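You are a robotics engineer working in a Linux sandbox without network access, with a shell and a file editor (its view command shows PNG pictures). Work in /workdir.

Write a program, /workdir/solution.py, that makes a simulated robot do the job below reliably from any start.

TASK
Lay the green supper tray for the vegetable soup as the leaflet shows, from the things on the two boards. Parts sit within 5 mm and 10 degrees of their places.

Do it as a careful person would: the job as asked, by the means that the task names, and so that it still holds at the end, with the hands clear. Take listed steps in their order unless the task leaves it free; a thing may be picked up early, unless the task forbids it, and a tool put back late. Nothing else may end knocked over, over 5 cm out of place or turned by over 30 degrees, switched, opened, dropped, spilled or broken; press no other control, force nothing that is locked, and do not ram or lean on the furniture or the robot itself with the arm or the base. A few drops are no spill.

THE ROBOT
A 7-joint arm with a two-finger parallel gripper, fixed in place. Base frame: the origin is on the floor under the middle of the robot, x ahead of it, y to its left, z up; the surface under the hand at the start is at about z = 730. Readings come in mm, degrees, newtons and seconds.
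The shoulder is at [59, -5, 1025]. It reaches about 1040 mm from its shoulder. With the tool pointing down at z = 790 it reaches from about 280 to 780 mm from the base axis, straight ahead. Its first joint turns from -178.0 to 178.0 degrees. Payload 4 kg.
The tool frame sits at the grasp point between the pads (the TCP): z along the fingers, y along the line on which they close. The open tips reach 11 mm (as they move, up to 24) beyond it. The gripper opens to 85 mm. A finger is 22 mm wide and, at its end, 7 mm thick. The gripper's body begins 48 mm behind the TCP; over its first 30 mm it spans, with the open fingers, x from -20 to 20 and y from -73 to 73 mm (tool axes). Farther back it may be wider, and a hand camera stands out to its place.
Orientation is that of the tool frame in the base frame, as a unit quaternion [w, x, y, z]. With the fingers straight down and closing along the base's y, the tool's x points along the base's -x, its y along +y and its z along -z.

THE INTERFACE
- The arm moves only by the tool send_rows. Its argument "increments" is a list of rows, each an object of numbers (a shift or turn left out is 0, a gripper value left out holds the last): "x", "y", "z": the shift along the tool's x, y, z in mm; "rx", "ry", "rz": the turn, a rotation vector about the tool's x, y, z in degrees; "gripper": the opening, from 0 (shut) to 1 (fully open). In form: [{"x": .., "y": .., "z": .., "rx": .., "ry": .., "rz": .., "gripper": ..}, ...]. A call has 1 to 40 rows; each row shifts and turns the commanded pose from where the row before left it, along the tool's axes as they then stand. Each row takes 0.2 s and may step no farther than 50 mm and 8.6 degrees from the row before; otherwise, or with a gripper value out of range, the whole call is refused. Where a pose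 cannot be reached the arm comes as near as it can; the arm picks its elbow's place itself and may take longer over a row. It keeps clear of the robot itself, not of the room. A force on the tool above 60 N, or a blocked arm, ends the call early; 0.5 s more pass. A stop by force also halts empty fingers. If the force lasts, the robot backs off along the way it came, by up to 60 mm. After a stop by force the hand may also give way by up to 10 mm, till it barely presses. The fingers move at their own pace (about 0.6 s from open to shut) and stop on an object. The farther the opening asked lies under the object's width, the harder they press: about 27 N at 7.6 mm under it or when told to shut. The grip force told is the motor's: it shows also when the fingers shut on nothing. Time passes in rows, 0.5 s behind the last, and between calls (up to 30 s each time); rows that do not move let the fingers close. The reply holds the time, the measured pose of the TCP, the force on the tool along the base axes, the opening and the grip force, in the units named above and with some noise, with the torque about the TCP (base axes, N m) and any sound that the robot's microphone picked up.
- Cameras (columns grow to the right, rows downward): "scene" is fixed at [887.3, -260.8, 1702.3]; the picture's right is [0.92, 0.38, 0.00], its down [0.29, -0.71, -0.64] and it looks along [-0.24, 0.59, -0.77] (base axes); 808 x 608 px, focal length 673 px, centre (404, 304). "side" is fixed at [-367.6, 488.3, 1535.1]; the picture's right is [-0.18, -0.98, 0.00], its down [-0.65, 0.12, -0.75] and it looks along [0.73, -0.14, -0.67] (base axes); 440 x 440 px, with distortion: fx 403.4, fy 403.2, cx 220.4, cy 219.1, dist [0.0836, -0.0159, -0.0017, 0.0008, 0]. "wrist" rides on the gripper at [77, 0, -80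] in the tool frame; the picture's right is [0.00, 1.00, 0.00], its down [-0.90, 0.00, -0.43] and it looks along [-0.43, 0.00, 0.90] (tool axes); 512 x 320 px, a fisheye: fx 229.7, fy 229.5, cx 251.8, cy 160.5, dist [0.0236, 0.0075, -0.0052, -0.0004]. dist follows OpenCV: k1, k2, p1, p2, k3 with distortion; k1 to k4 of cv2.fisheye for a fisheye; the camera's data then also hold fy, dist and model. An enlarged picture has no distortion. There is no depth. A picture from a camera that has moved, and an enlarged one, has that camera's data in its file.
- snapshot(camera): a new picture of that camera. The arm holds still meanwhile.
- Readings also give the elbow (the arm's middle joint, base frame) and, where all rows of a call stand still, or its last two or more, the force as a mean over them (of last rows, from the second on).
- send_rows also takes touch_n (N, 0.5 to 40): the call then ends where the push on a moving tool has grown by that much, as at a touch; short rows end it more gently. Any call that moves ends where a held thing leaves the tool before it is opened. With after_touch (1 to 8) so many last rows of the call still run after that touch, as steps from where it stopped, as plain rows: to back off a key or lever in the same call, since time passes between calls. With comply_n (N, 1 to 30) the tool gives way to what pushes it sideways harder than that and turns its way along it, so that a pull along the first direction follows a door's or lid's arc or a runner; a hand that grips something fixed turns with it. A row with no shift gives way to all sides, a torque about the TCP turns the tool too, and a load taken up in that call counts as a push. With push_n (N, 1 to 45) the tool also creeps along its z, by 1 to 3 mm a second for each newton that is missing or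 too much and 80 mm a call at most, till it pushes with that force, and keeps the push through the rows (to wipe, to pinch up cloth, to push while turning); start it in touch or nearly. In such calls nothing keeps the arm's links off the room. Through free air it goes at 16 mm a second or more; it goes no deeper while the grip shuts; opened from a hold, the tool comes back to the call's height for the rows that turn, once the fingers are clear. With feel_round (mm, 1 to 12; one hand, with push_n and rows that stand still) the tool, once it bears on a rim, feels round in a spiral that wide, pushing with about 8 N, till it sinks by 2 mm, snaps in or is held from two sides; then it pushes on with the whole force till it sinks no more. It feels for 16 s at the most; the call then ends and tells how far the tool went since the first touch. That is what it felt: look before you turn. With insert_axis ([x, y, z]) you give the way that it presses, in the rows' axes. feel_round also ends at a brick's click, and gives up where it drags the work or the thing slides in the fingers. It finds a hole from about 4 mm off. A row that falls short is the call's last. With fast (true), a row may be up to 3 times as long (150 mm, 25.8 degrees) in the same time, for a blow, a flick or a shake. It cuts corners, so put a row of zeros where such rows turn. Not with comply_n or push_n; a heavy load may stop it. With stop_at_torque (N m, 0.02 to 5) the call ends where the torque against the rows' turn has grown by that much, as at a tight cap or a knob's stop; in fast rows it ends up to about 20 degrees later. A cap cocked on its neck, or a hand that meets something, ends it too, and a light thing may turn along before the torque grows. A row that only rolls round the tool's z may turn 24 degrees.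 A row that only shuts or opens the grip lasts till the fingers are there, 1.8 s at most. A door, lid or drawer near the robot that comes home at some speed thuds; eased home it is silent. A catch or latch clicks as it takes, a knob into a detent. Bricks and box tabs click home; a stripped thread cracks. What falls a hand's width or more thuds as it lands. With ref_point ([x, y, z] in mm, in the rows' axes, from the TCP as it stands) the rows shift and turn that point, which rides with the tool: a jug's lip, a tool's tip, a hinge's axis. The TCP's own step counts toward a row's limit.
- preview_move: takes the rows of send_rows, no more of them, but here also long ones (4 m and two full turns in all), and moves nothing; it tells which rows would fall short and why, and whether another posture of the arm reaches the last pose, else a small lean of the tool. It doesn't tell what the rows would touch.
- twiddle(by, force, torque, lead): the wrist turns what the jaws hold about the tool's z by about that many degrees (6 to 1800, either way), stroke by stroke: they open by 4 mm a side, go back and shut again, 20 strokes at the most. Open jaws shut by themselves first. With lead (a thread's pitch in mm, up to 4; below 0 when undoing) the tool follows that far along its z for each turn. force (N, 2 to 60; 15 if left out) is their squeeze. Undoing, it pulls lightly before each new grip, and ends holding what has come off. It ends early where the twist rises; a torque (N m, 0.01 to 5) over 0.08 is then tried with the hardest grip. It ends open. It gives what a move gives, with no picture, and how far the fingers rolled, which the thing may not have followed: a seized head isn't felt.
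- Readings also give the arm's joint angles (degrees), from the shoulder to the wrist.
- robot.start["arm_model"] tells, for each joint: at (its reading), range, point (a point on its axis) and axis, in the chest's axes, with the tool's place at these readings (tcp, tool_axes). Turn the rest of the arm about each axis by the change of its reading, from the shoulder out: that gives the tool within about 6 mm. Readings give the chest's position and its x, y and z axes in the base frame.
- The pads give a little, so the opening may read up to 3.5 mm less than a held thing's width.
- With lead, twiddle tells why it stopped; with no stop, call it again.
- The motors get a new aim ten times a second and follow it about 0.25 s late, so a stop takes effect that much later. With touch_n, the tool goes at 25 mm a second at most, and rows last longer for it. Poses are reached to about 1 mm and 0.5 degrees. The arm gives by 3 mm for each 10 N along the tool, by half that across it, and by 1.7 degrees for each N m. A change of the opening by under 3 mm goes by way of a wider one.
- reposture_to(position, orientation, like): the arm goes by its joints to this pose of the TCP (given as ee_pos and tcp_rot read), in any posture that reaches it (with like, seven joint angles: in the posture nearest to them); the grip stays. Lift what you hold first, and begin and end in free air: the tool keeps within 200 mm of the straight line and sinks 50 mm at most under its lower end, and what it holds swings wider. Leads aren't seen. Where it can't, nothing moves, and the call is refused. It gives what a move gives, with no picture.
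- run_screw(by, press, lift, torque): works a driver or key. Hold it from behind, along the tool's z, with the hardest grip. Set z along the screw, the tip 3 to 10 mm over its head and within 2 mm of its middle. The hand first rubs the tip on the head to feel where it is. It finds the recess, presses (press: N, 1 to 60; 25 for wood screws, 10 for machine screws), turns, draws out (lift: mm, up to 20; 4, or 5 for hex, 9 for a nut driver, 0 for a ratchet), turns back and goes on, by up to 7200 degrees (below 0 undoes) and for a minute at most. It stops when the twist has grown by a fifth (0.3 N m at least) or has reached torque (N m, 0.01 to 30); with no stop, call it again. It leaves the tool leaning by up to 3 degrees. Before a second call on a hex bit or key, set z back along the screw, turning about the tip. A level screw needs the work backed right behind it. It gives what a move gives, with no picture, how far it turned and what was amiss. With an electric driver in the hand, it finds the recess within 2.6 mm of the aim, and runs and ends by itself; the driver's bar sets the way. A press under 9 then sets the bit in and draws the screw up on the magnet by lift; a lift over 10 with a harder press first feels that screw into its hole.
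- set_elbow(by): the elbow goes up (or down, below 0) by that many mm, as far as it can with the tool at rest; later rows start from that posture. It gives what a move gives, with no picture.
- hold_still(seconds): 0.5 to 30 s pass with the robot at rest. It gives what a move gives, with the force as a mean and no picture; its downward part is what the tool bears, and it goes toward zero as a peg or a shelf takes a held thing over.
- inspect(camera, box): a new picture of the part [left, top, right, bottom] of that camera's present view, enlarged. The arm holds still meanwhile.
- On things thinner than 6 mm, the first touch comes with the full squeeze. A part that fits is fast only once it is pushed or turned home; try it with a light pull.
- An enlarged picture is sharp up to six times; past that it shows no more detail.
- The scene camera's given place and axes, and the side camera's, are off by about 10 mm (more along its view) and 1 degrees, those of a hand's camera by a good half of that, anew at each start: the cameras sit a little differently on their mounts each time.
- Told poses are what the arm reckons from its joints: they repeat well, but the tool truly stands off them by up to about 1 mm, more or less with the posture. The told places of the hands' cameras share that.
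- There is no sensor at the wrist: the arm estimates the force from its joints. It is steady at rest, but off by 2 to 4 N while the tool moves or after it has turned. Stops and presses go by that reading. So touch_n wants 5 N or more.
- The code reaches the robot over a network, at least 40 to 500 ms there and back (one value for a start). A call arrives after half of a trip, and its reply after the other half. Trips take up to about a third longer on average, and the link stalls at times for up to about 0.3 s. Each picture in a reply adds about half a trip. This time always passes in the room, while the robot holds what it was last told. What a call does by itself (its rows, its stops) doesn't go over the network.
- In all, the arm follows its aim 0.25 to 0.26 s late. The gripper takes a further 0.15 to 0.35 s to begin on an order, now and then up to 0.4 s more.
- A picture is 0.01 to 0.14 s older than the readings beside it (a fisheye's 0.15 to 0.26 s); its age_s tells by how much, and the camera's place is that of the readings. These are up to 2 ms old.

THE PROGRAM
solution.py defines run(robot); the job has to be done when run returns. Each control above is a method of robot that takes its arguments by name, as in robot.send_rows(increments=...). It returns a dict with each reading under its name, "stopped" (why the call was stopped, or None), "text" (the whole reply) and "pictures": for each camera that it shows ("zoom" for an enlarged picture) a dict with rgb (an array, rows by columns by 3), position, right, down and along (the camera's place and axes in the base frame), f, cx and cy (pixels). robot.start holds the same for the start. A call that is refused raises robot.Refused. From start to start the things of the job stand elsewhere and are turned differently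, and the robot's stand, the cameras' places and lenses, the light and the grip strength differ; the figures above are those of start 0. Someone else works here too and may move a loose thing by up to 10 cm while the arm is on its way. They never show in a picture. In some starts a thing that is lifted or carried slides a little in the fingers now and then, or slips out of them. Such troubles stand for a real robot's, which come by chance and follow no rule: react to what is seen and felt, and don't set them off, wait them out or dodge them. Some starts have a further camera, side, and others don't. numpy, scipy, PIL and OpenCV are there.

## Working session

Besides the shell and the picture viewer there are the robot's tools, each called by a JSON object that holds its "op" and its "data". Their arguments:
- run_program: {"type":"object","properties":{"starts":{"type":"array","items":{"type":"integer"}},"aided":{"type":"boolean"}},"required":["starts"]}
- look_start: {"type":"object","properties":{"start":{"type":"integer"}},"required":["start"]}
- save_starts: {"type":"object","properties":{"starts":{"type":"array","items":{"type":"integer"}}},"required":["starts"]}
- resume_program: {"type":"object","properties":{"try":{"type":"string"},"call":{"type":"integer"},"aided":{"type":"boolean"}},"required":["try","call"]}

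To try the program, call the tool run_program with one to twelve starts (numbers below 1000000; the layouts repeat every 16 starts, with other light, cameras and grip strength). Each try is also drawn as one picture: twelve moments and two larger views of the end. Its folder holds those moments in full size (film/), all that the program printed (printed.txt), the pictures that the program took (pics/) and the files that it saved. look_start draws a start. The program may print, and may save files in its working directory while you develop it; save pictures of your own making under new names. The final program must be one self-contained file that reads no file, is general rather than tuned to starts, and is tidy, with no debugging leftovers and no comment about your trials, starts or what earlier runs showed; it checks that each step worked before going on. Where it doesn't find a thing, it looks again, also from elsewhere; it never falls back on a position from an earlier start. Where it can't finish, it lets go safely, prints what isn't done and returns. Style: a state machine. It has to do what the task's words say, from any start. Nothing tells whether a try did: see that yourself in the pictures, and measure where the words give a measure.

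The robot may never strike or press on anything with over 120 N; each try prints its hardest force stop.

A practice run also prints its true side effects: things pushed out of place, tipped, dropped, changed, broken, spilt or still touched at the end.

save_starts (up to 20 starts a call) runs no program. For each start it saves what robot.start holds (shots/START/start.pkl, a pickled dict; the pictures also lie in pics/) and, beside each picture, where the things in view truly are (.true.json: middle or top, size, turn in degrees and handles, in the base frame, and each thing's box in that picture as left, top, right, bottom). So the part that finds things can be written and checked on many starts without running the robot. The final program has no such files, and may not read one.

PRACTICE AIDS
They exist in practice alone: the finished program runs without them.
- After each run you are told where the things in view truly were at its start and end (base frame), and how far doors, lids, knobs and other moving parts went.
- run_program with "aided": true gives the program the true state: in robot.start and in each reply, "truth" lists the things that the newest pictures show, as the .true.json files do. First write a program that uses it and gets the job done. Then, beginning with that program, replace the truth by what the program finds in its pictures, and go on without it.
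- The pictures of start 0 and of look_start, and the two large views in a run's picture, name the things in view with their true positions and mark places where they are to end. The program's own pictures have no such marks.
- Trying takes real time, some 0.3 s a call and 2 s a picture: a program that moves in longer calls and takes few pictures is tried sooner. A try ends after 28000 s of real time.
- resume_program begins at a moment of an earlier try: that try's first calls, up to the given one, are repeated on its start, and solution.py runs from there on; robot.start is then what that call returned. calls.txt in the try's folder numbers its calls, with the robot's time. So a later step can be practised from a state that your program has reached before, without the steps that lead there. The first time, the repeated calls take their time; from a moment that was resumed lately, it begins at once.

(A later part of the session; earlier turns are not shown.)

```bash
cd /workdir && cat src/e_models.py src/f_table.py
```

```text
# ---------------------------------------------------------------- the things of the job

TRAY_FLOOR, BOARD_TOP, HOLE_FLOOR, SAUCER_WELL, RACK_FLOOR = 3.4, 9.0, 6.5, 4.0, 6.3
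HOLES = {"olive oil cruet": (-73, 19.0), "salt pot": (-24, 16.5), "pepper pot": (24, 16.5),
         "almond oil cruet": (73, 19.0)}
RACK_PITCH = 25.5
BOARD_SLOTS = [(78, -85), (78, -49), (78, -13)]
UPRIGHT, ON_SIDE, ON_END = (0, 0, 0), (90, 0, 0), (0, 90, 0)


def pot_solid(side, top):
    return Solid(lathe([(15.4, 0), (15.5, 48.5), (12.5, 57.8), (7.5, 59.9), (0.5, 61)], [side] * 2 + [top] * 4, 28))


def cruet_solid(glass, label, cap):
    profile = [(18, 0), (18, 34), (18, 61.5), (18, 70.5), (9.5, 90), (9.5, 101.7), (10.8, 101.7), (10.8, 116)]
    return Solid(lathe(profile, ["any", "any", label, glass, glass, glass, cap, cap, cap], 28))


def tray_solid():
    profile = [(5, 0), (0, 15), (1.5, 15.4), (5, 8), (8, 4.8), (12, TRAY_FLOOR)]
    return Solid(loft([rounded(319.4 - 2 * inset, 213.6 - 2 * inset, 24.3 - inset, z) for inset, z in profile], "tray"))


def board_solid(slots):
    ribs = [box((x - 30, y + side - 2.5, BOARD_TOP), (x + 30, y + side + 2.5, 24.8), "wood")
            for x, y in slots for side in (-9.8, 9.8)]
    return Solid(loft([rounded(279.5, 214.6, 12.5, z) for z in (0, BOARD_TOP - 0.5)], "wood"), *ribs)


def block_solid():
    return Solid(box((-99.8, -26.8, 0), (99.8, 26.8, 25.6), "walnut"),
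                 marks=[circle(radius, 25.6) + (x, 0, 0) for x, radius in HOLES.values()])


def saucer_solid():
    profile = [(33, 0), (36, 1.5), (50, 9), (61, 16.8), (60, 17.9), (48, 10.5), (34, SAUCER_WELL)]
    return Solid(lathe(profile, "yellow", 48))


def bowl_solid():
    outside = [(25, 0), (25, 6), (36.1, 12), (42.6, 20), (47.4, 30), (50.4, 42), (52, 54), (49, 54.2)]
    inside = [(47.4, 42), (44.4, 30), (39.5, 21), (32, 13), (20, 8)]
    return Solid(lathe(outside + inside, ["any"] * 4 + ["yellow"] * 4 + ["white"] * 6, 48))


def rack_solid():
    section = [(-5.9, 3.6), (5.9, 3.6), (5.9, 24.4), (2.2, 30.5), (-2.2, 30.5), (-5.9, 24.4)]
    fins = [loft([[(x, place * RACK_PITCH + y, z) for y, z in section] for x in (-25.6, 25.6)], "white")
            for place in (-1.5, -0.5, 0.5, 1.5)]
    return Solid(box((-26.7, -45, 0), (26.7, 45, 4.8), "white"), *fins)


def toast_solid():
    side = [(45.6, 0), (45, 34), (47, 44), (43.5, 50), (36, 54), (20, 56)]
    outline = side + [(0, 57.4)] + [(-x, z) for x, z in side[::-1]]
    return Solid(loft([[(x, y, z) for x, z in outline] for y in (-5.3, 5.3)], "toast"))


def spoon_solid():
    """The spoon as it lies, handle towards +x: place, half width, rim and keel of each section."""
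    sections = [(-61, 3.3, 26, 22), (-58, 8.4, 25.4, 16), (-53, 13.5, 22.7, 9), (-43, 17.8, 18.8, 5),
                (-33, 18.5, 13.8, 2.5), (-22, 16.3, 10.6, 0.5), (-10, 12.3, 8, 1), (2, 9.1, 7, 2), (15, 7.2, 6.9, 2),
                (35, 6.8, 6.6, 1.4), (55, 6.8, 5.8, 0.5), (61, 5.2, 4.5, 0.5), (63.7, 2.5, 3.7, 1.5)]
    return Solid(loft([[(x, half * np.cos(a), rim - (rim - keel) * np.sin(a)) for a in np.linspace(0, np.pi, 7)]
                       for x, half, rim, keel in sections], "yellow"))


class Grip(typing.NamedTuple):
    """A way to hold a thing: the tool's pose in its frame as it stands and as it hangs, and the finger gaps."""
    pose: np.ndarray
    hanging: np.ndarray
    width: float
    opening: float
    release: float
    run_up: float
    cost: float


def grips(spots, leans, width, opening, release, run_up, depth=0.0, side=np.eye(4), sag=0.0):
    """Grips at each spot (x, y, z, cost), which comes to lie depth behind the tips; either way round, at each lean."""
    back = frame((0, 0, depth - tip_reach(width)))
    return [Grip(*frame(spot, [(0, 0, 0), (sag, 0, 0)]) @ side @ tool_pose((0, 0, 0), yaw, (0, lean)) @ back,
                 width, opening, release, run_up, cost + (lean / 40) ** 2)
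            for *spot, cost in spots for yaw in (0, 180) for lean in leans]


def level_grips(spots, leans, *gaps, side=np.eye(4)):
    """Grips whose lowest pad corners come down to the spots."""
    return [grip for lean in leans for grip in
            grips([(x, y, z + 11 * abs(np.sin(np.radians(lean))), cost) for x, y, z, cost in spots], [lean], *gaps,
                  side=side)]


def rested(solid, turn):
    """A solid turned by a rotation vector, with its middle over the origin and its lowest point on the ground."""
    pose = frame(turn=turn) @ frame(-solid.centre)
    return raised(pose, -apply(pose, solid.vertices)[:, 2].min())


def lying(holds):
    """Grips that are given for a thing turned on its side, in its own frame."""
    back = inverse(frame(turn=ON_SIDE))
    return [grip._replace(pose=back @ grip.pose, hanging=back @ grip.hanging) for grip in holds]


class Thing:
    """Something on the table. It looks the same when turned by its period; a round one has period 0."""

    def __init__(self, name, solid, period, holds=(), support=None, place=None, sunk=0.0, falls=(), tilts=()):
        self.name, self.solid, self.period, self.grips = name, solid, period, holds
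        self.support, self.place, self.sunk = support, place, sunk
        self.rests, self.tilts = [UPRIGHT, *falls], [(tilt, 0, 0) for tilt in tilts]
        self.pose, self.laid, self.least_merit = None, False, SURE
        self.marks = [(0, 0, 0), solid.centre]
        if support:
            support.marks.append(place[:3, 3])

    @property
    def centre(self):
        return apply(self.pose, self.solid.centre)

    @property
    def seat(self):
        """Its place on what it is to stand on."""
        return self.support.pose @ self.place

    @property
    def turns(self):
        """The turns about its axis that leave it looking the same."""
        return np.array([flat(0, 0, 0, yaw) for yaw in range(0, 360, self.period or 10)])

    def attitudes(self, rests, step=10):
        """Its poses on level ground at the origin, turned over by each of these rotation vectors, at all headings."""
        return np.array([flat(0, 0, 0, yaw) @ rested(self.solid, rest) for rest in rests
                         for yaw in range(0, (self.period or 1) if rest == UPRIGHT else 360, step)])

    def nearest_turn(self, pose, model):
        """The look-alike of a pose that is most like the model pose."""
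        if self.period:
            return min(pose @ self.turns, key=lambda turned: difference(turned, model)[1])
        return pose @ flat(0, 0, 0, bearing((inverse(pose) @ model)[:3, 0]))

    def offset_between(self, own, pose):
        """How far (mm) one of its poses is off another at its foot, middle and seats, and by what angle (degrees)."""
        own = self.nearest_turn(own, pose)
        shifts = apply(own, self.marks) - apply(pose, self.marks)
        return np.linalg.norm(shifts, axis=1).max(), difference(own, pose)[1]


def supper_things():
    """The tray, the two boards, and the parts in the order of the leaflet with their places."""
    leans, steep, crosswise = range(-45, 46, 15), range(-60, 61, 15), flat(0, 0, 0, 90)
    tray = Thing("tray", tray_solid(), 180)
    boards = [Thing("board", board_solid(slots), 180) for slots in ([], BOARD_SLOTS)]
    block_spots = [(x, 0, 12.5, (x / 45) ** 2) for x in range(-60, 61, 15)]
    block = Thing("cruet block", block_solid(), 180, level_grips(block_spots, leans, 54, 68, 61, 32),
                  tray, flat(0, 67, TRAY_FLOOR))
    pot_grips = (grips([(0, 0, 37, 0), (0, 0, 44, 0.7)], leans, 31, 45, 39, 55, 11)
                 + grips([(0, 0, 40, 1.5)], steep, 31, 45, 39, 50, 5)
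                 + lying(grips([(0, -28, 0, 2)], leans[1:-1], 31, 45, 39, 35, 7, side=crosswise)))
    cruet_grips = (grips([(0, 0, 65, 0)], leans, 36, 50, 44, 80, 11)
                   + grips([(0, 0, 60, 1.5)], steep, 36, 50, 44, 75, 5)
                   + lying(grips([(0, -48, 0, 2)], leans[1:-1], 36, 50, 44, 40, 8, side=crosswise)))
    shakers = [Thing(name, solid, 0, holds, block, flat(HOLES[name][0], 0, HOLE_FLOOR), 19, [ON_SIDE], [60])
               for name, solid, holds in [("salt pot", pot_solid("white", "white"), pot_grips),
                                          ("pepper pot", pot_solid("dark", "black"), pot_grips),
                                          ("olive oil cruet", cruet_solid("green", "blue", "red"), cruet_grips),
                                          ("almond oil cruet", cruet_solid("oil", "purple", "white"), cruet_grips)]]
    saucer_grips = grips([(0, -52.5, 12.2, 0)], [0], 4, 12, 10, 32, side=frame(turn=(50, 0, 0)), sag=7.5)
    saucer_grips += grips([(0, -53.5, 13.2, 1)], [-20, 0, 20], 4, 12, 10, 32, side=frame(turn=(46, 0, 0)), sag=11.5)
    saucer = Thing("saucer", saucer_solid(), 0, saucer_grips, tray, flat(-83, -31, TRAY_FLOOR))
    bowl_grips = grips([(0, -47.5, 36, 0)], leans, 4, 20, 13, 38, side=frame(turn=(10, 0, 0)))
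    bowl = Thing("bowl", bowl_solid(), 0, bowl_grips, saucer, flat(0, 0, SAUCER_WELL))
    rack_spots = [(0, 0, 6, 0), (0, 0, 12, 0.5), (0, RACK_PITCH, 6, 1), (0, -RACK_PITCH, 6, 1)]
    rack = Thing("toast rack", rack_solid(), 180, level_grips(rack_spots, leans, 53, 68, 61, 42, side=crosswise),
                 tray, flat(98, -31, TRAY_FLOOR))
    toast_spots = [(x, 0, z, abs(x) / 20 + cost) for x in (-18, 0, 18) for z, cost in ((36, 0), (43, 0.5), (50.5, 2))]
    toast_grips = (level_grips(toast_spots, leans, 11, 20, 15, 36)
                   + lying(level_grips([(x, -28, -3.5, 2) for x in (-14, 14)], steep, 56, 70, 66, 36)))
    toasts = [Thing("toast", toast_solid(), 180, toast_grips, rack, flat(0, slot * RACK_PITCH, RACK_FLOOR), 24,
                    [ON_END, ON_SIDE], [30, 60]) for slot in (1, -1, 0)]
    spoon_spots = [(27, 0, 0.8, 0), (40, 0, 0.8, 0.4), (46, 0, 1.2, 1)]
    spoon = Thing("spoon", spoon_solid(), 360, level_grips(spoon_spots, range(-24, 25, 12), 14, 28, 20, 30),
                  tray, flat(13.3, -38, TRAY_FLOOR, -90))
    return tray, boards, [block, *shakers, saucer, bowl, rack, *toasts, spoon]
# ---------------------------------------------------------------- what is known of the table

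STRIP_DEPTH, STRIP_LENGTH, BOARD_OFFSET = 165.0, 545.0, 340.0
SETTLED = (1.5, 1.5, 0.4, 0.3, 0.3, 1.5)
SHIFTED = (4.0, 4.0, 0.7, 1.0, 1.0, 4.0)
LOOSE = (3.0, 3.0, 3.0, 4.0, 4.0, 4.0)
ROUGH = (6.0, 6.0, 4.0, 6.0, 6.0, 6.0)


class Relief:
    """The height of things over the table, in a square round a point."""

    BANDS = np.r_[0:16:1, 16:64:2, 64:148:4]

    def __init__(self, things, centre, half, cell, table_z):
        self.corner, self.cell = np.array([centre[0] - half, centre[1] - half, table_z]), cell
        self.heights = np.zeros((int(2 * half / cell) + 1,) * 2, np.float32)
        for thing in things:
            i, j, z = self.cells(apply(thing.pose, thing.solid.cloud))
            np.maximum.at(self.heights, (i, j), z)
        self.heights[[0, -1]] = self.heights[:, [0, -1]] = 0
        self.heights = cv2.morphologyEx(self.heights, cv2.MORPH_CLOSE, np.ones((3, 3)))

    def cells(self, points):
        local = points - self.corner
        i, j = np.moveaxis(np.rint(local[..., :2] / self.cell).astype(int).clip(0, len(self.heights) - 1), -1, 0)
        return i, j, local[..., 2].astype(np.float32)

    def widen(self, margin):
        size = 2 * round(margin / self.cell) + 1
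        self.heights = cv2.dilate(self.heights, cv2.getStructuringElement(cv2.MORPH_ELLIPSE, (size, size)))

    def depth(self, points):
        """How far points lie under the relief."""
        i, j, z = self.cells(points)
        return self.heights[i, j] - z

    def distances(self):
        return np.array([cv2.distanceTransform((self.heights < band + 0.5).astype(np.uint8), cv2.DIST_L2, 5)
                         for band in self.BANDS]).clip(0, 100) * self.cell

    def room(self, points):
        """The level distance of points from anything higher than they are; their depth, negated, when inside."""
        i, j, z = self.cells(points)
        band = np.searchsorted(self.BANDS, z).clip(0, len(self.BANDS) - 1)
        depth = self.heights[i, j] - z
        return np.where(depth > 0, -depth, self.distances[band, i, j] - self.cell / 2)


class Table:
    """Where the things stand, as far as pictures have shown."""

    def __init__(self, height):
        self.z = height
        self.tray, self.boards, self.parts = supper_things()
        self.things = [self.tray, *self.boards, *self.parts]
        self.strip = None

    def known(self, *but):
        return [thing for thing in self.things if thing.pose is not None and thing not in but]

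    def relief(self, centre, half, cell, *but):
        near = [thing for thing in self.known(*but)
                if abs(thing.centre - centre)[:2].max() < half + thing.solid.radius]
        return Relief(near, centre, half, cell, self.z)

    def slanted(self, azimuth, slant):
        """A downward direction that leans towards an azimuth of the strip."""
        return self.strip[:3, :3] @ heading(azimuth) * np.tan(np.radians(slant)) - UP

    def outskirts(self, points):
        """How far points lie beyond the strip of tray and boards, and how high other things may stand there."""
        x, y, _ = np.moveaxis(apply(inverse(self.strip), points), -1, 0)
        beyond = np.maximum(y - STRIP_DEPTH, np.minimum(abs(x) - STRIP_LENGTH, y + 60))
        return beyond, self.z + (beyond > 0) * (65 + 0.4 * beyond + 1.4 * (y - 290).clip(0)).clip(0, 320)

    def fit(self, thing, guess, views, spread, pivot=None):
        """Fits a thing to the six views that show it best."""
        centre = apply(guess, thing.solid.centre)
        ball = centre + thing.solid.radius * grid(*[(-0.4, 0, 0.4)] * 3)
        bodies = [(other.solid, other.pose) for other in self.known(thing)
                  if np.linalg.norm(other.centre - centre) < 300]

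        def worth(view):
            shown = view.shows(view.project(ball)) & ~hidden(ball, view.pose, view.bodies)
            return shown.mean() * view.scale_at(centre) ** 0.5 * (1.5 if view.camera.on_hand else 1.0)

        return fit(thing.solid, guess, sorted(views, key=worth)[-6:], bodies, spread, pivot)

    def levelled(self, thing, pose):
        """A pose set upright, at the nearest height at which the thing may rest there."""
        point = pose[:3, 3]
        if not thing.support:
            level = self.z
        elif thing.support.pose is not None and np.hypot(*(thing.seat[:3, 3] - point)[:2]) < 20:
            level = thing.seat[2, 3]
        elif (abs(apply(inverse(self.tray.pose), point)) < self.tray.solid.high)[:2].all():
            level = self.z + TRAY_FLOOR
        else:
            level = self.z + BOARD_TOP * (point[2] > self.z + BOARD_TOP / 2)
        return flat(*point[:2], level, bearing(pose[:3, 0]))

    def fit_resting(self, thing, guess, views, spread):
        """Fits a thing, and takes it to rest level unless the pictures say otherwise."""
        free = self.fit(thing, guess, views, spread)
        if free.merit < SURE / 3:
            return free
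        starts = [free.pose]
        if thing.offset_between(free.pose, guess)[0] > 4:
            free = self.fit(thing, free.pose, views, LOOSE)
            starts = [free.pose, guess]
        rests = [self.fit(thing, self.levelled(thing, pose), views, SETTLED) for pose in starts if tilt_of(pose) < 20]
        resting = max(rests, key=lambda sighting: sighting.merit, default=free)
        needed = 0 if not thing.support else 0.7 if free.seen < 1.7 or self.riders(thing) else 0.88
        return resting if resting.merit > needed * free.merit else free

    def crowds(self, thing, pose):
        """Whether a thing at this pose would stand where another of its sort is known to be."""
        points = apply(pose, thing.solid.cloud[::40])
        for other in self.known(thing):
            depths = other.solid.depth(apply(inverse(other.pose), points))
            if other.name == thing.name and (depths > 1).mean() > 0.1:
                return True
            if bool(other.support) == bool(thing.support) and other.support is not thing and np.median(depths) > -4:
                return True
        return False

    def search(self, thing, views, region, half, fallen=False):
        """The best sighting of a thing in a region."""
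        levels = (0,) if not thing.support else (4, 20) if fallen else (4,)
        attitudes = thing.attitudes(thing.rests + thing.tilts if fallen else [UPRIGHT])
        taken = [other.pose for other in self.known(thing) if other.name == thing.name]
        guesses = proposals(thing.solid, attitudes, views, region, half, levels, taken)
        count = 4 if not thing.support else 14 if fallen else 8
        guesses = [guess for guess in guesses[:40] if not self.crowds(thing, guess)][:count]
        end_for_end = frame(thing.solid.centre, (0, 180, 0)) @ frame(-thing.solid.centre)
        guesses += [guess @ end_for_end for guess in guesses if tilt_of(guess) > 45]
        sightings = [self.fit_resting(thing, guess, views, ROUGH) for guess in guesses]
        sightings = [one for one in sightings if one.seen > 0.6 and not self.crowds(thing, one.pose)]
        return max(sightings, key=lambda one: one.merit * min(one.seen, 3) ** 0.3, default=Sighting(region))

    def resting_places(self, part, rest):
        """For each heading of a part that rests in one way, a roomy place within easy reach on each board."""
        places = []
        for board in filter(self.known().count, self.boards):
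            relief = self.relief(board.centre, 260, 3, part)
            spots = board.pose @ frame(grid(range(-90, 91, 30), range(-60, 61, 30), [BOARD_TOP]))
            for attitude in part.attitudes([rest], 45):
                outline = apply(spots @ attitude, part.solid.cloud[::30]) * (1, 1, 0) + (self.z + BOARD_TOP + 3) * UP
                room = relief.room(outline).min(1)
                choice = np.argmax(room.clip(0, 70) - abs(np.hypot(*spots[:, :2, 3].T) - 550) / 10)
                if room[choice] > 8:
                    places.append(spots[choice] @ attitude)
        return places

    def riders(self, thing):
        """The parts that stand on a thing at about their places, and those that stand on them."""
        seated = [part for part in self.known() if part.support is thing and thing.pose is not None
                  and difference(part.pose, part.seat)[0] < 12]
        return [rider for part in seated for rider in (part, *self.riders(part))]

    def carry(self, thing, pose):
        """Gives a thing a new pose; what stands on it goes along."""
        for rider in self.riders(thing):
            rider.pose = pose @ inverse(thing.pose) @ rider.pose
        thing.pose = pose

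    def put(self, thing, pose):
        """Notes where a thing was seen, turned as much like before as its looks allow."""
        self.carry(thing, thing.nearest_turn(pose, self.strip if thing.pose is None else thing.pose))

    def spot_tray(self, views):
        """Lays the strip roughly on the tray, its y away from the robot; returns whether the views show a tray."""
        attitudes = self.tray.attitudes([UPRIGHT])
        guesses = proposals(self.tray.solid, attitudes, views, flat(400, 0, self.z), (400, 700), (0,), cell=10)
        if guesses:
            self.strip = self.tray.nearest_turn(guesses[0], flat(0, 0, 0, bearing(guesses[0][:3, 3]) - 90))
        return bool(guesses)

    def take_stock(self, views):
        """Finds the tray, the boards and the parts in views of the whole strip."""
        for thing in self.things:
            thing.pose = None
        if not self.find(self.tray, views, flat(*self.strip[:2, 3], self.z), (140, 140)):
            return False
        self.strip = flat(*self.tray.centre[:2], self.z, bearing(self.tray.pose[:3, 0]))
        if all([self.find(board, views, self.strip @ flat(side * BOARD_OFFSET, 0), (140, 140))
                for board, side in zip(self.boards, (-1, 1))]):
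            left, right = (board.centre for board in self.boards)
            self.strip = flat(*(left + self.tray.centre + right)[:2] / 3, self.z, bearing(right - left))
        for part in self.parts:
            self.find(part, views, self.strip @ flat(0, 50), (600, 240))
        return True

    def find(self, thing, views, region, half, fallen=False):
        """Notes where a thing most likely is; returns whether anything like it was seen."""
        sighting = self.search(thing, views, region, half, fallen)
        if sighting.merit > FAINT:
            self.put(thing, sighting.pose)
        return sighting.merit > FAINT

    def track(self, thing, views):
        """Brings a thing's pose up to date; returns whether the views show it, however faintly under its riders."""
        sighting = self.fit_resting(thing, thing.pose, views, LOOSE)
        shown = sighting.merit > thing.least_merit * (0.6 if self.riders(thing) else 1)
        if sighting.merit < 1.5 * SURE:
            other = self.search(thing, views, flat(*thing.centre[:2], self.z), (130, 130), fallen=True)
            if other.merit > max(thing.least_merit, 1.25 * sighting.merit):
                sighting, shown = other, True
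        if shown:
            self.put(thing, sighting.pose)
        return shown

    def is_gone(self, thing, views, slack=3.0):
        """Whether views that ought to show a thing do not; follows it where it has moved by more than slack."""
        sighting = self.fit(thing, thing.pose, views, SETTLED)
        in_doubt = sighting.merit < SURE or thing.offset_between(sighting.pose, thing.pose)[0] > slack
        return sighting.seen > 0.6 and in_doubt and not self.track(thing, views)

    def watch(self, views, centre, radius, *but):
        """Follows the things round a point that have moved, as far as the views show."""
        for thing in self.known(*but, *self.boards):
            if np.linalg.norm(thing.centre - centre) < radius:
                self.is_gone(thing, views)
```

```bash
cd /workdir && cat src/g_arm.py src/h_eyes.py src/i_plan.py
```

```text
# ---------------------------------------------------------------- the arm

UPPER_ARM, FOREARM, WRIST_TO_TCP = 420.8, 314.4, 309.5


class Posture(typing.NamedTuple):
    """The distance from shoulder to wrist, the angles of the last three joints, and the elbow's place."""
    stretch: np.ndarray
    twist: np.ndarray
    bend: np.ndarray
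    roll: np.ndarray
    elbow: np.ndarray


class Arm:
    """Moves the tool to absolute poses and keeps the latest readings."""

    def __init__(self, robot):
        self.robot = robot
        self.shoulder = np.add(robot.start["chest position"], robot.start["arm_model"]["point"][1])
        self.note(robot.start)
        self.aim = self.tool.copy()

    def note(self, reading):
        self.reading = reading
        w, x, y, z = reading["tcp_rot"]
        self.tool = frame(reading["ee_pos"], Rotation.from_quat([x, y, z, w]).as_rotvec(degrees=True))
        self.gap = float(np.clip(reading["finger_gap"], 0, FULL_GAP))
        self.elbow = np.array(reading["elbow"], float)
        self.roll = reading["joint angles"][6]

    def bodies(self, camera):
        """The parts of the robot that may stand in a camera's way."""
        if camera.on_hand:
            return [(fingers_solid(round(self.gap)), self.tool)]
        wrist = apply(self.tool, (0, 0, -WRIST_TO_TCP))
        links = boxes_solid([bar(self.shoulder, self.elbow, 50, 50), bar(self.elbow, wrist, 50, 50)])
        return [(hand_solid(round(self.gap)), self.tool), (links, np.eye(4))]

    def posture(self, poses):
        """The arm's posture at tool poses, with the elbow at its highest."""
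        line = poses[..., :3, 3] - WRIST_TO_TCP * poses[..., :3, 2] - self.shoulder
        stretch, way = np.linalg.norm(line, axis=-1, keepdims=True), unit(line)
        along = (UPPER_ARM ** 2 - FOREARM ** 2 + stretch ** 2) / (2 * stretch)
        elbow = along * way + np.sqrt(np.maximum(UPPER_ARM ** 2 - along ** 2, 0)) * unit(UP - way[..., 2:] * way)
        forearm = ((line - elbow)[..., None] * poses[..., :3, :3]).sum(-2)
        twist = angle_between(np.cross(elbow, line), np.cross(line - elbow, poses[..., :3, 2]))
        return Posture(stretch[..., 0], twist, angle_between(forearm, UP), bearing(forearm), self.shoulder + elbow)

    def strain(self, poses):
        """Zero for an easy pose, one at the edge of what the arm can do."""
        stretch, twist, bend, roll, _ = self.posture(poses)
        return np.max([(stretch - 670) / 50, (400 - stretch) / 70, (twist - 105) / 40, (40 - bend) / 22,
                       (bend - 95) / 15, (abs(roll) - 120) / 35], axis=0).clip(0)

    def is_wound(self):
        """Whether the wrist has flipped over, or a joint has wound up nearly to its end."""
        _, _, swivel, _, twist, bend, roll = self.reading["joint angles"]
        return bend < 0 or abs(swivel) > 70 or abs(twist) > 155 or abs(roll) > 170

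    def path(self, start, goal, step):
        """Poses from a start to a goal, turning the way that the wrist's roll allows."""
        sweep = wrap(bearing(goal[:3, 3] - self.shoulder) - bearing(start[:3, 3] - self.shoulder))
        roll = self.posture(start).roll
        if difference(start, self.tool)[1] < 10 and abs(self.roll) > 120:
            roll = self.roll + wrap(roll - self.roll)
        return np.array([start] + line_of_poses(start, goal, step, self.posture(goal).roll - roll + sweep))

    def follow(self, poses, gap=None, **options):
        """Sends the tool through poses; returns why it stopped on the way, or None."""
        for first in range(0, len(poses), 40):
            line = [self.aim] + poses[first:first + 40]
            rows = []
            for before, after in zip(line, line[1:]):
                change = inverse(before) @ after
                row = dict(zip(("x", "y", "z", "rx", "ry", "rz"), map(float, [*change[:3, 3], *rotation_of(change)])))
                rows.append(row if gap is None else dict(row, gripper=float(np.clip(gap / FULL_GAP, 0, 1))))
            self.note(self.robot.send_rows(increments=rows, **options))
            distance, angle = difference(line[-1], self.tool)
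            if self.reading["stopped"] or distance > 8 or angle > 4:
                self.aim = self.tool.copy()
                return self.reading["stopped"] or "fell short"
            self.aim = line[-1]
            self.trust_reading(0.25)
        return None

    def trust_reading(self, share):
        error = inverse(self.aim) @ self.tool
        self.aim = self.aim @ frame(share * error[:3, 3], share * rotation_of(error))

    def move(self, goal, step=40.0, **options):
        return self.follow(line_of_poses(self.aim, goal, step), **options)

    def rise_to(self, height):
        self.move(raised(self.aim, max(height - self.aim[2, 3], 0)))

    def settle(self, goal, within=0.6):
        """Moves to a pose and works off what the joints' friction leaves of the way."""
        for attempt in range(4):
            stopped = self.move(goal)
            if stopped or np.linalg.norm((self.tool - goal)[:2, 3]) < within * (1 + attempt / 4):
                return stopped
            self.trust_reading(0.4)
        return None

    def is_at(self, pose, within=4.5):
        distance, angle = difference(self.tool, pose)
        return distance < within and angle < 4

    def set_gap(self, gap):
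        self.follow([self.aim] * 2, gap)

    def raise_elbow(self):
        """Brings the elbow back up where it has drifted to one side."""
        sag = self.posture(self.tool).elbow[2] - self.elbow[2]
        if sag > 20:
            self.note(self.robot.set_elbow(by=float(min(sag, 300))))

    def unwind(self, point):
        """Goes by the joints to the plainest posture with the tool at a point, pointing down."""
        yaw = float(bearing(point - self.shoulder))
        x, y, z, w = Rotation.from_matrix(tool_pose(point, yaw)[:3, :3]).as_quat().tolist()
        with contextlib.suppress(self.robot.Refused):
            self.note(self.robot.reposture_to(position=point.tolist(), orientation=[w, x, y, z],
                                              like=[yaw, 17, 0, 90, 0, 73, 0]))
            self.aim = self.tool.copy()


# ---------------------------------------------------------------- looking

SIGHT = unit([-0.24, 0.0, 0.97])
ATTITUDES = np.array([tool_pose((0, 0, 0), yaw, lean)
                      for yaw, *lean in grid(range(0, 360, 15), range(-30, 31, 10), range(-40, 51, 10))])


class Eyes:
    """Takes enlarged pictures, and finds tool poses from which the hand's camera sees a point well."""

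    def __init__(self, robot, arm):
        self.robot, self.arm = robot, arm
        cameras = [Camera(name, picture, arm.tool) for name, picture in robot.start["pictures"].items()]
        self.wrist = next(camera for camera in cameras if camera.on_hand)
        self.fixed = [camera for camera in cameras if not camera.on_hand]

    def picture(self, camera, box):
        picture = self.robot.inspect(camera=camera.name, box=box)["pictures"]["zoom"]
        return View(picture, camera, self.arm.tool, self.arm.bodies(camera))

    def zoom(self, camera, centre, radius):
        box = camera.box(centre, radius, self.arm.tool)
        return [self.picture(camera, box)] if box else []

    def blocked(self, camera, centre, radius):
        """The share of a level patch that the arm hides from a fixed camera."""
        patch = centre + radius * grid(np.linspace(-0.7, 0.7, 7), np.linspace(-0.7, 0.7, 7), [0])
        return hidden(patch, camera.pose(self.arm.tool), self.arm.bodies(camera)).mean()

    def look(self, centre, radius):
        """Views of a ball from the hand's camera and from each fixed one that the arm leaves a fair sight."""
        clear = [camera for camera in self.fixed if self.blocked(camera, centre, radius) < 0.6]
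        return [view for camera in (self.wrist, *clear) for view in self.zoom(camera, centre, radius)]

    def glance(self):
        """Wide views from all cameras."""
        ahead = apply(self.wrist.pose(self.arm.tool), (0, -60, 300))
        return self.zoom(self.wrist, ahead, 270) + [self.picture(camera, [0, 0, *camera.size.tolist()])
                                                    for camera in self.fixed]

    def vantage(self, table, target, distance, direction, roll):
        """An easy, safe tool pose that looks at a target in about that direction and with about that wrist roll."""
        poses = ATTITUDES.copy()
        sights = poses[:, :3, :3] @ SIGHT
        poses[:, :3, 3] = target - distance * sights - poses[:, :3, :3] @ self.wrist.mount[:3, 3]
        points = apply(poses, hand_points(FULL_GAP)[0][::30]), apply(poses, hand_points(FULL_GAP)[1][::30])
        points = np.concatenate(points, axis=1)
        lack = (np.maximum(table.outskirts(points)[1] + 20, table.z + HEADROOM) - points[..., 2]).max(1).clip(0)
        poses[:, :3, 3] -= (lack / -np.minimum(sights[:, 2], -0.3))[:, None] * sights
        costs = angle_between(sights, direction) / 10 + abs(self.arm.posture(poses).roll - roll) / 40
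        costs += 4 * self.arm.strain(poses) ** 2 + lack / 30 + (180 - tilt_of(poses)) / 60
        return poses[costs.argmin()]


# ---------------------------------------------------------------- planning

HEADROOM, CLEARANCE, HOVER = 150.0, 26.0, 14.0
AWKWARD, REGRIP, HOPELESS = 14.0, 5.0, 30.0
DETOURS = grid([0, -45, 45, -90, 90], [0, -35, 35])


class Plan(typing.NamedTuple):
    """How to hold a part, the turn about its axis with which it is set down, and where, if not in its seat."""
    grip: Grip
    turn: np.ndarray
    cost: float
    aside: np.ndarray = None


def strain_cost(strain):
    return 4 * strain ** 2 + 20 * (strain - 1).clip(0)


def hindrance(arm, table, relief, tools, gap, run_up):
    """How awkward it is for the arm, and how tight for the hand, to come to each of the tool poses."""
    ways = tools[:, None] @ frame(grid([0], [0], np.linspace(-run_up, 0, 4)))
    strain = np.max([arm.strain(tools), arm.strain(raised(tools, 100)), arm.strain(raised(ways[:, 0], 50))], axis=0)
    costs = strain_cost(strain) + ((180 - tilt_of(tools) - 55).clip(0) / 10) ** 2
    easy = costs < HOPELESS
    fingers, rest = hand_points(round(gap))
    fingers, rest = apply(ways[easy], fingers), apply(ways[easy][:, ::3], rest) - 4 * UP
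    costs[easy] += ((5 - relief.room(fingers).min((1, 2))).clip(0) / 2.5) ** 2
    costs[easy] += ((14 - relief.room(rest).min((1, 2))).clip(0) / 6) ** 2
    costs[easy] += (table.outskirts(rest[:, :, ::5])[1] - rest[:, :, ::5, 2]).max((1, 2)).clip(0) / 15
    return costs


def choose_grip(arm, table, part, start, goal, failed=(), limit=np.inf):
    """The grip that best suits a part's start, its goal and the way between, avoiding tool poses that have failed."""
    reliefs = [table.relief(pose[:3, 3], 300, 1.5, part) for pose in (start, goal)]
    turns, best = part.turns, Plan(part.grips[0], np.eye(4), limit)
    swings = angle_between((start @ turns)[:, None, :3, 0], (goal @ turns)[:, :3, 0]) if part.period else 0
    for grip in part.grips:
        if grip.cost >= best.cost:
            continue
        picks, places = start @ turns @ grip.pose, goal @ turns @ grip.hanging
        costs = grip.cost + hindrance(arm, table, reliefs[0], picks, grip.opening, grip.run_up)[:, None]
        rolls = arm.posture(picks).roll[:, None]
        costs += abs(rolls - arm.roll) / 400
        for tool in failed:
            costs += 3 * (angle_between(picks[:, :3, :3].swapaxes(1, 2), tool[:3, :3].T).max(1) < 20)[:, None]
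        if costs.min() >= best.cost:
            continue
        costs = costs + hindrance(arm, table, reliefs[1], places, grip.release, grip.run_up)
        costs += abs(rolls - arm.posture(places).roll) / 90 * (0.3 + (180 - tilt_of(places)) / 30)
        costs += np.maximum(swings - 90, 0) / 20
        for i, j in zip(*np.unravel_index(costs.argsort(axis=None)[:40], costs.shape)):
            if costs[i, j] >= best.cost:
                break
            cost = costs[i, j] + strain_cost(arm.strain(raised(arm.path(picks[i], places[j], 80), 50)).max())
            if cost < best.cost:
                turned = grip._replace(pose=turns[i] @ grip.pose, hanging=turns[i] @ grip.hanging)
                best = Plan(turned, turns[j] @ inverse(turns[i]), cost)
    return best


def make_plan(arm, table, part, failed, due):
    """Plans for a part's seat, or for a place to rest it: if it is not due, or if gripping it anew is easier."""
    best = choose_grip(arm, table, part, part.pose, part.seat, failed)
    best = best if due else best._replace(cost=np.inf)
    total, stages = best.cost, [(0.0, part.seat)]
    for rest in part.rests:
        if best.cost < AWKWARD:
            break
        targets = sorted(stages, key=lambda stage: stage[0])[:3]
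        for place in table.resting_places(part, rest):
            onward = min(total, 3 * HOPELESS)
            for cost, goal in targets:
                onward = REGRIP + cost + choose_grip(arm, table, part, place, goal, limit=onward - cost - REGRIP).cost
            stages.append((onward, place))
            plan = choose_grip(arm, table, part, part.pose, place, failed, total - onward)
            if plan.cost < total - onward:
                best, total = plan._replace(aside=place), plan.cost + onward
    return best


def high_road(arm, table, goal):
    """A line of poses on which the empty hand passes over everything, ending above a goal."""
    line = arm.path(arm.aim, goal, 40)
    points = apply(line, np.concatenate(hand_points(round(arm.gap)))[::2])
    ceiling = np.maximum(table.outskirts(points)[1] + 16, table.z + HEADROOM)
    heights = line[:, 2, 3] + (ceiling - points[..., 2]).max(1).clip(0)
    line[:, 2, 3] = np.minimum(np.maximum.accumulate(heights), np.maximum.accumulate(heights[::-1])[::-1])
    return line


def low_road(arm, table, goal, load):
    """A line of poses that keeps a load low over the table and goes round tall things, ending above a goal."""
    straight = arm.path(arm.aim, goal, 20)
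    body = np.r_[np.concatenate(hand_points(round(arm.gap)))[::2],
                 apply(inverse(arm.tool) @ load.pose, load.solid.cloud[::15])]
    way = (straight[-1] - straight[0])[:3, 3]
    relief = table.relief(straight[:, :3, 3].mean(0), abs(way).max() / 2 + 400, 4, load)
    relief.widen(16)
    rows = np.arange(len(straight))
    waves = np.sin(np.pi * np.outer(rows / rows[-1], (1, 2))) * min(np.hypot(*way[:2]) / 300, 1)

    def detour(sizes):
        line = frame(np.outer(waves @ sizes, unit(np.cross(UP, way)))) @ straight
        points = apply(line, body)
        lack = np.maximum(table.outskirts(points)[1] - points[..., 2], relief.depth(points)).max(1) + CLEARANCE
        heights = ndimage.maximum_filter1d(line[:, 2, 3] + lack.clip(0), 3)
        line[:, 2, 3] = (heights - 18 * abs(rows - rows[:, None])).max(1)
        brink = np.mean((-apply(inverse(table.strip), line[:, :3, 3])[:, 1]).clip(0) ** 2) / 130
        return line[:, 2, 3].mean() + brink + abs(sizes).sum() / 12 + 8 * strain_cost(arm.strain(line).max()), line

    return min(map(detour, DETOURS), key=lambda choice: choice[0])[1]


def route(arm, table, goal, load=None):
    """Rows for the arm that end above a goal; load is the part in the hand."""
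    line = low_road(arm, table, goal, load) if load else high_road(arm, table, goal)
    step = 30 if load else 48
    return [pose for start, end in zip([arm.aim, *line], line) for pose in line_of_poses(start, end, step)]
```

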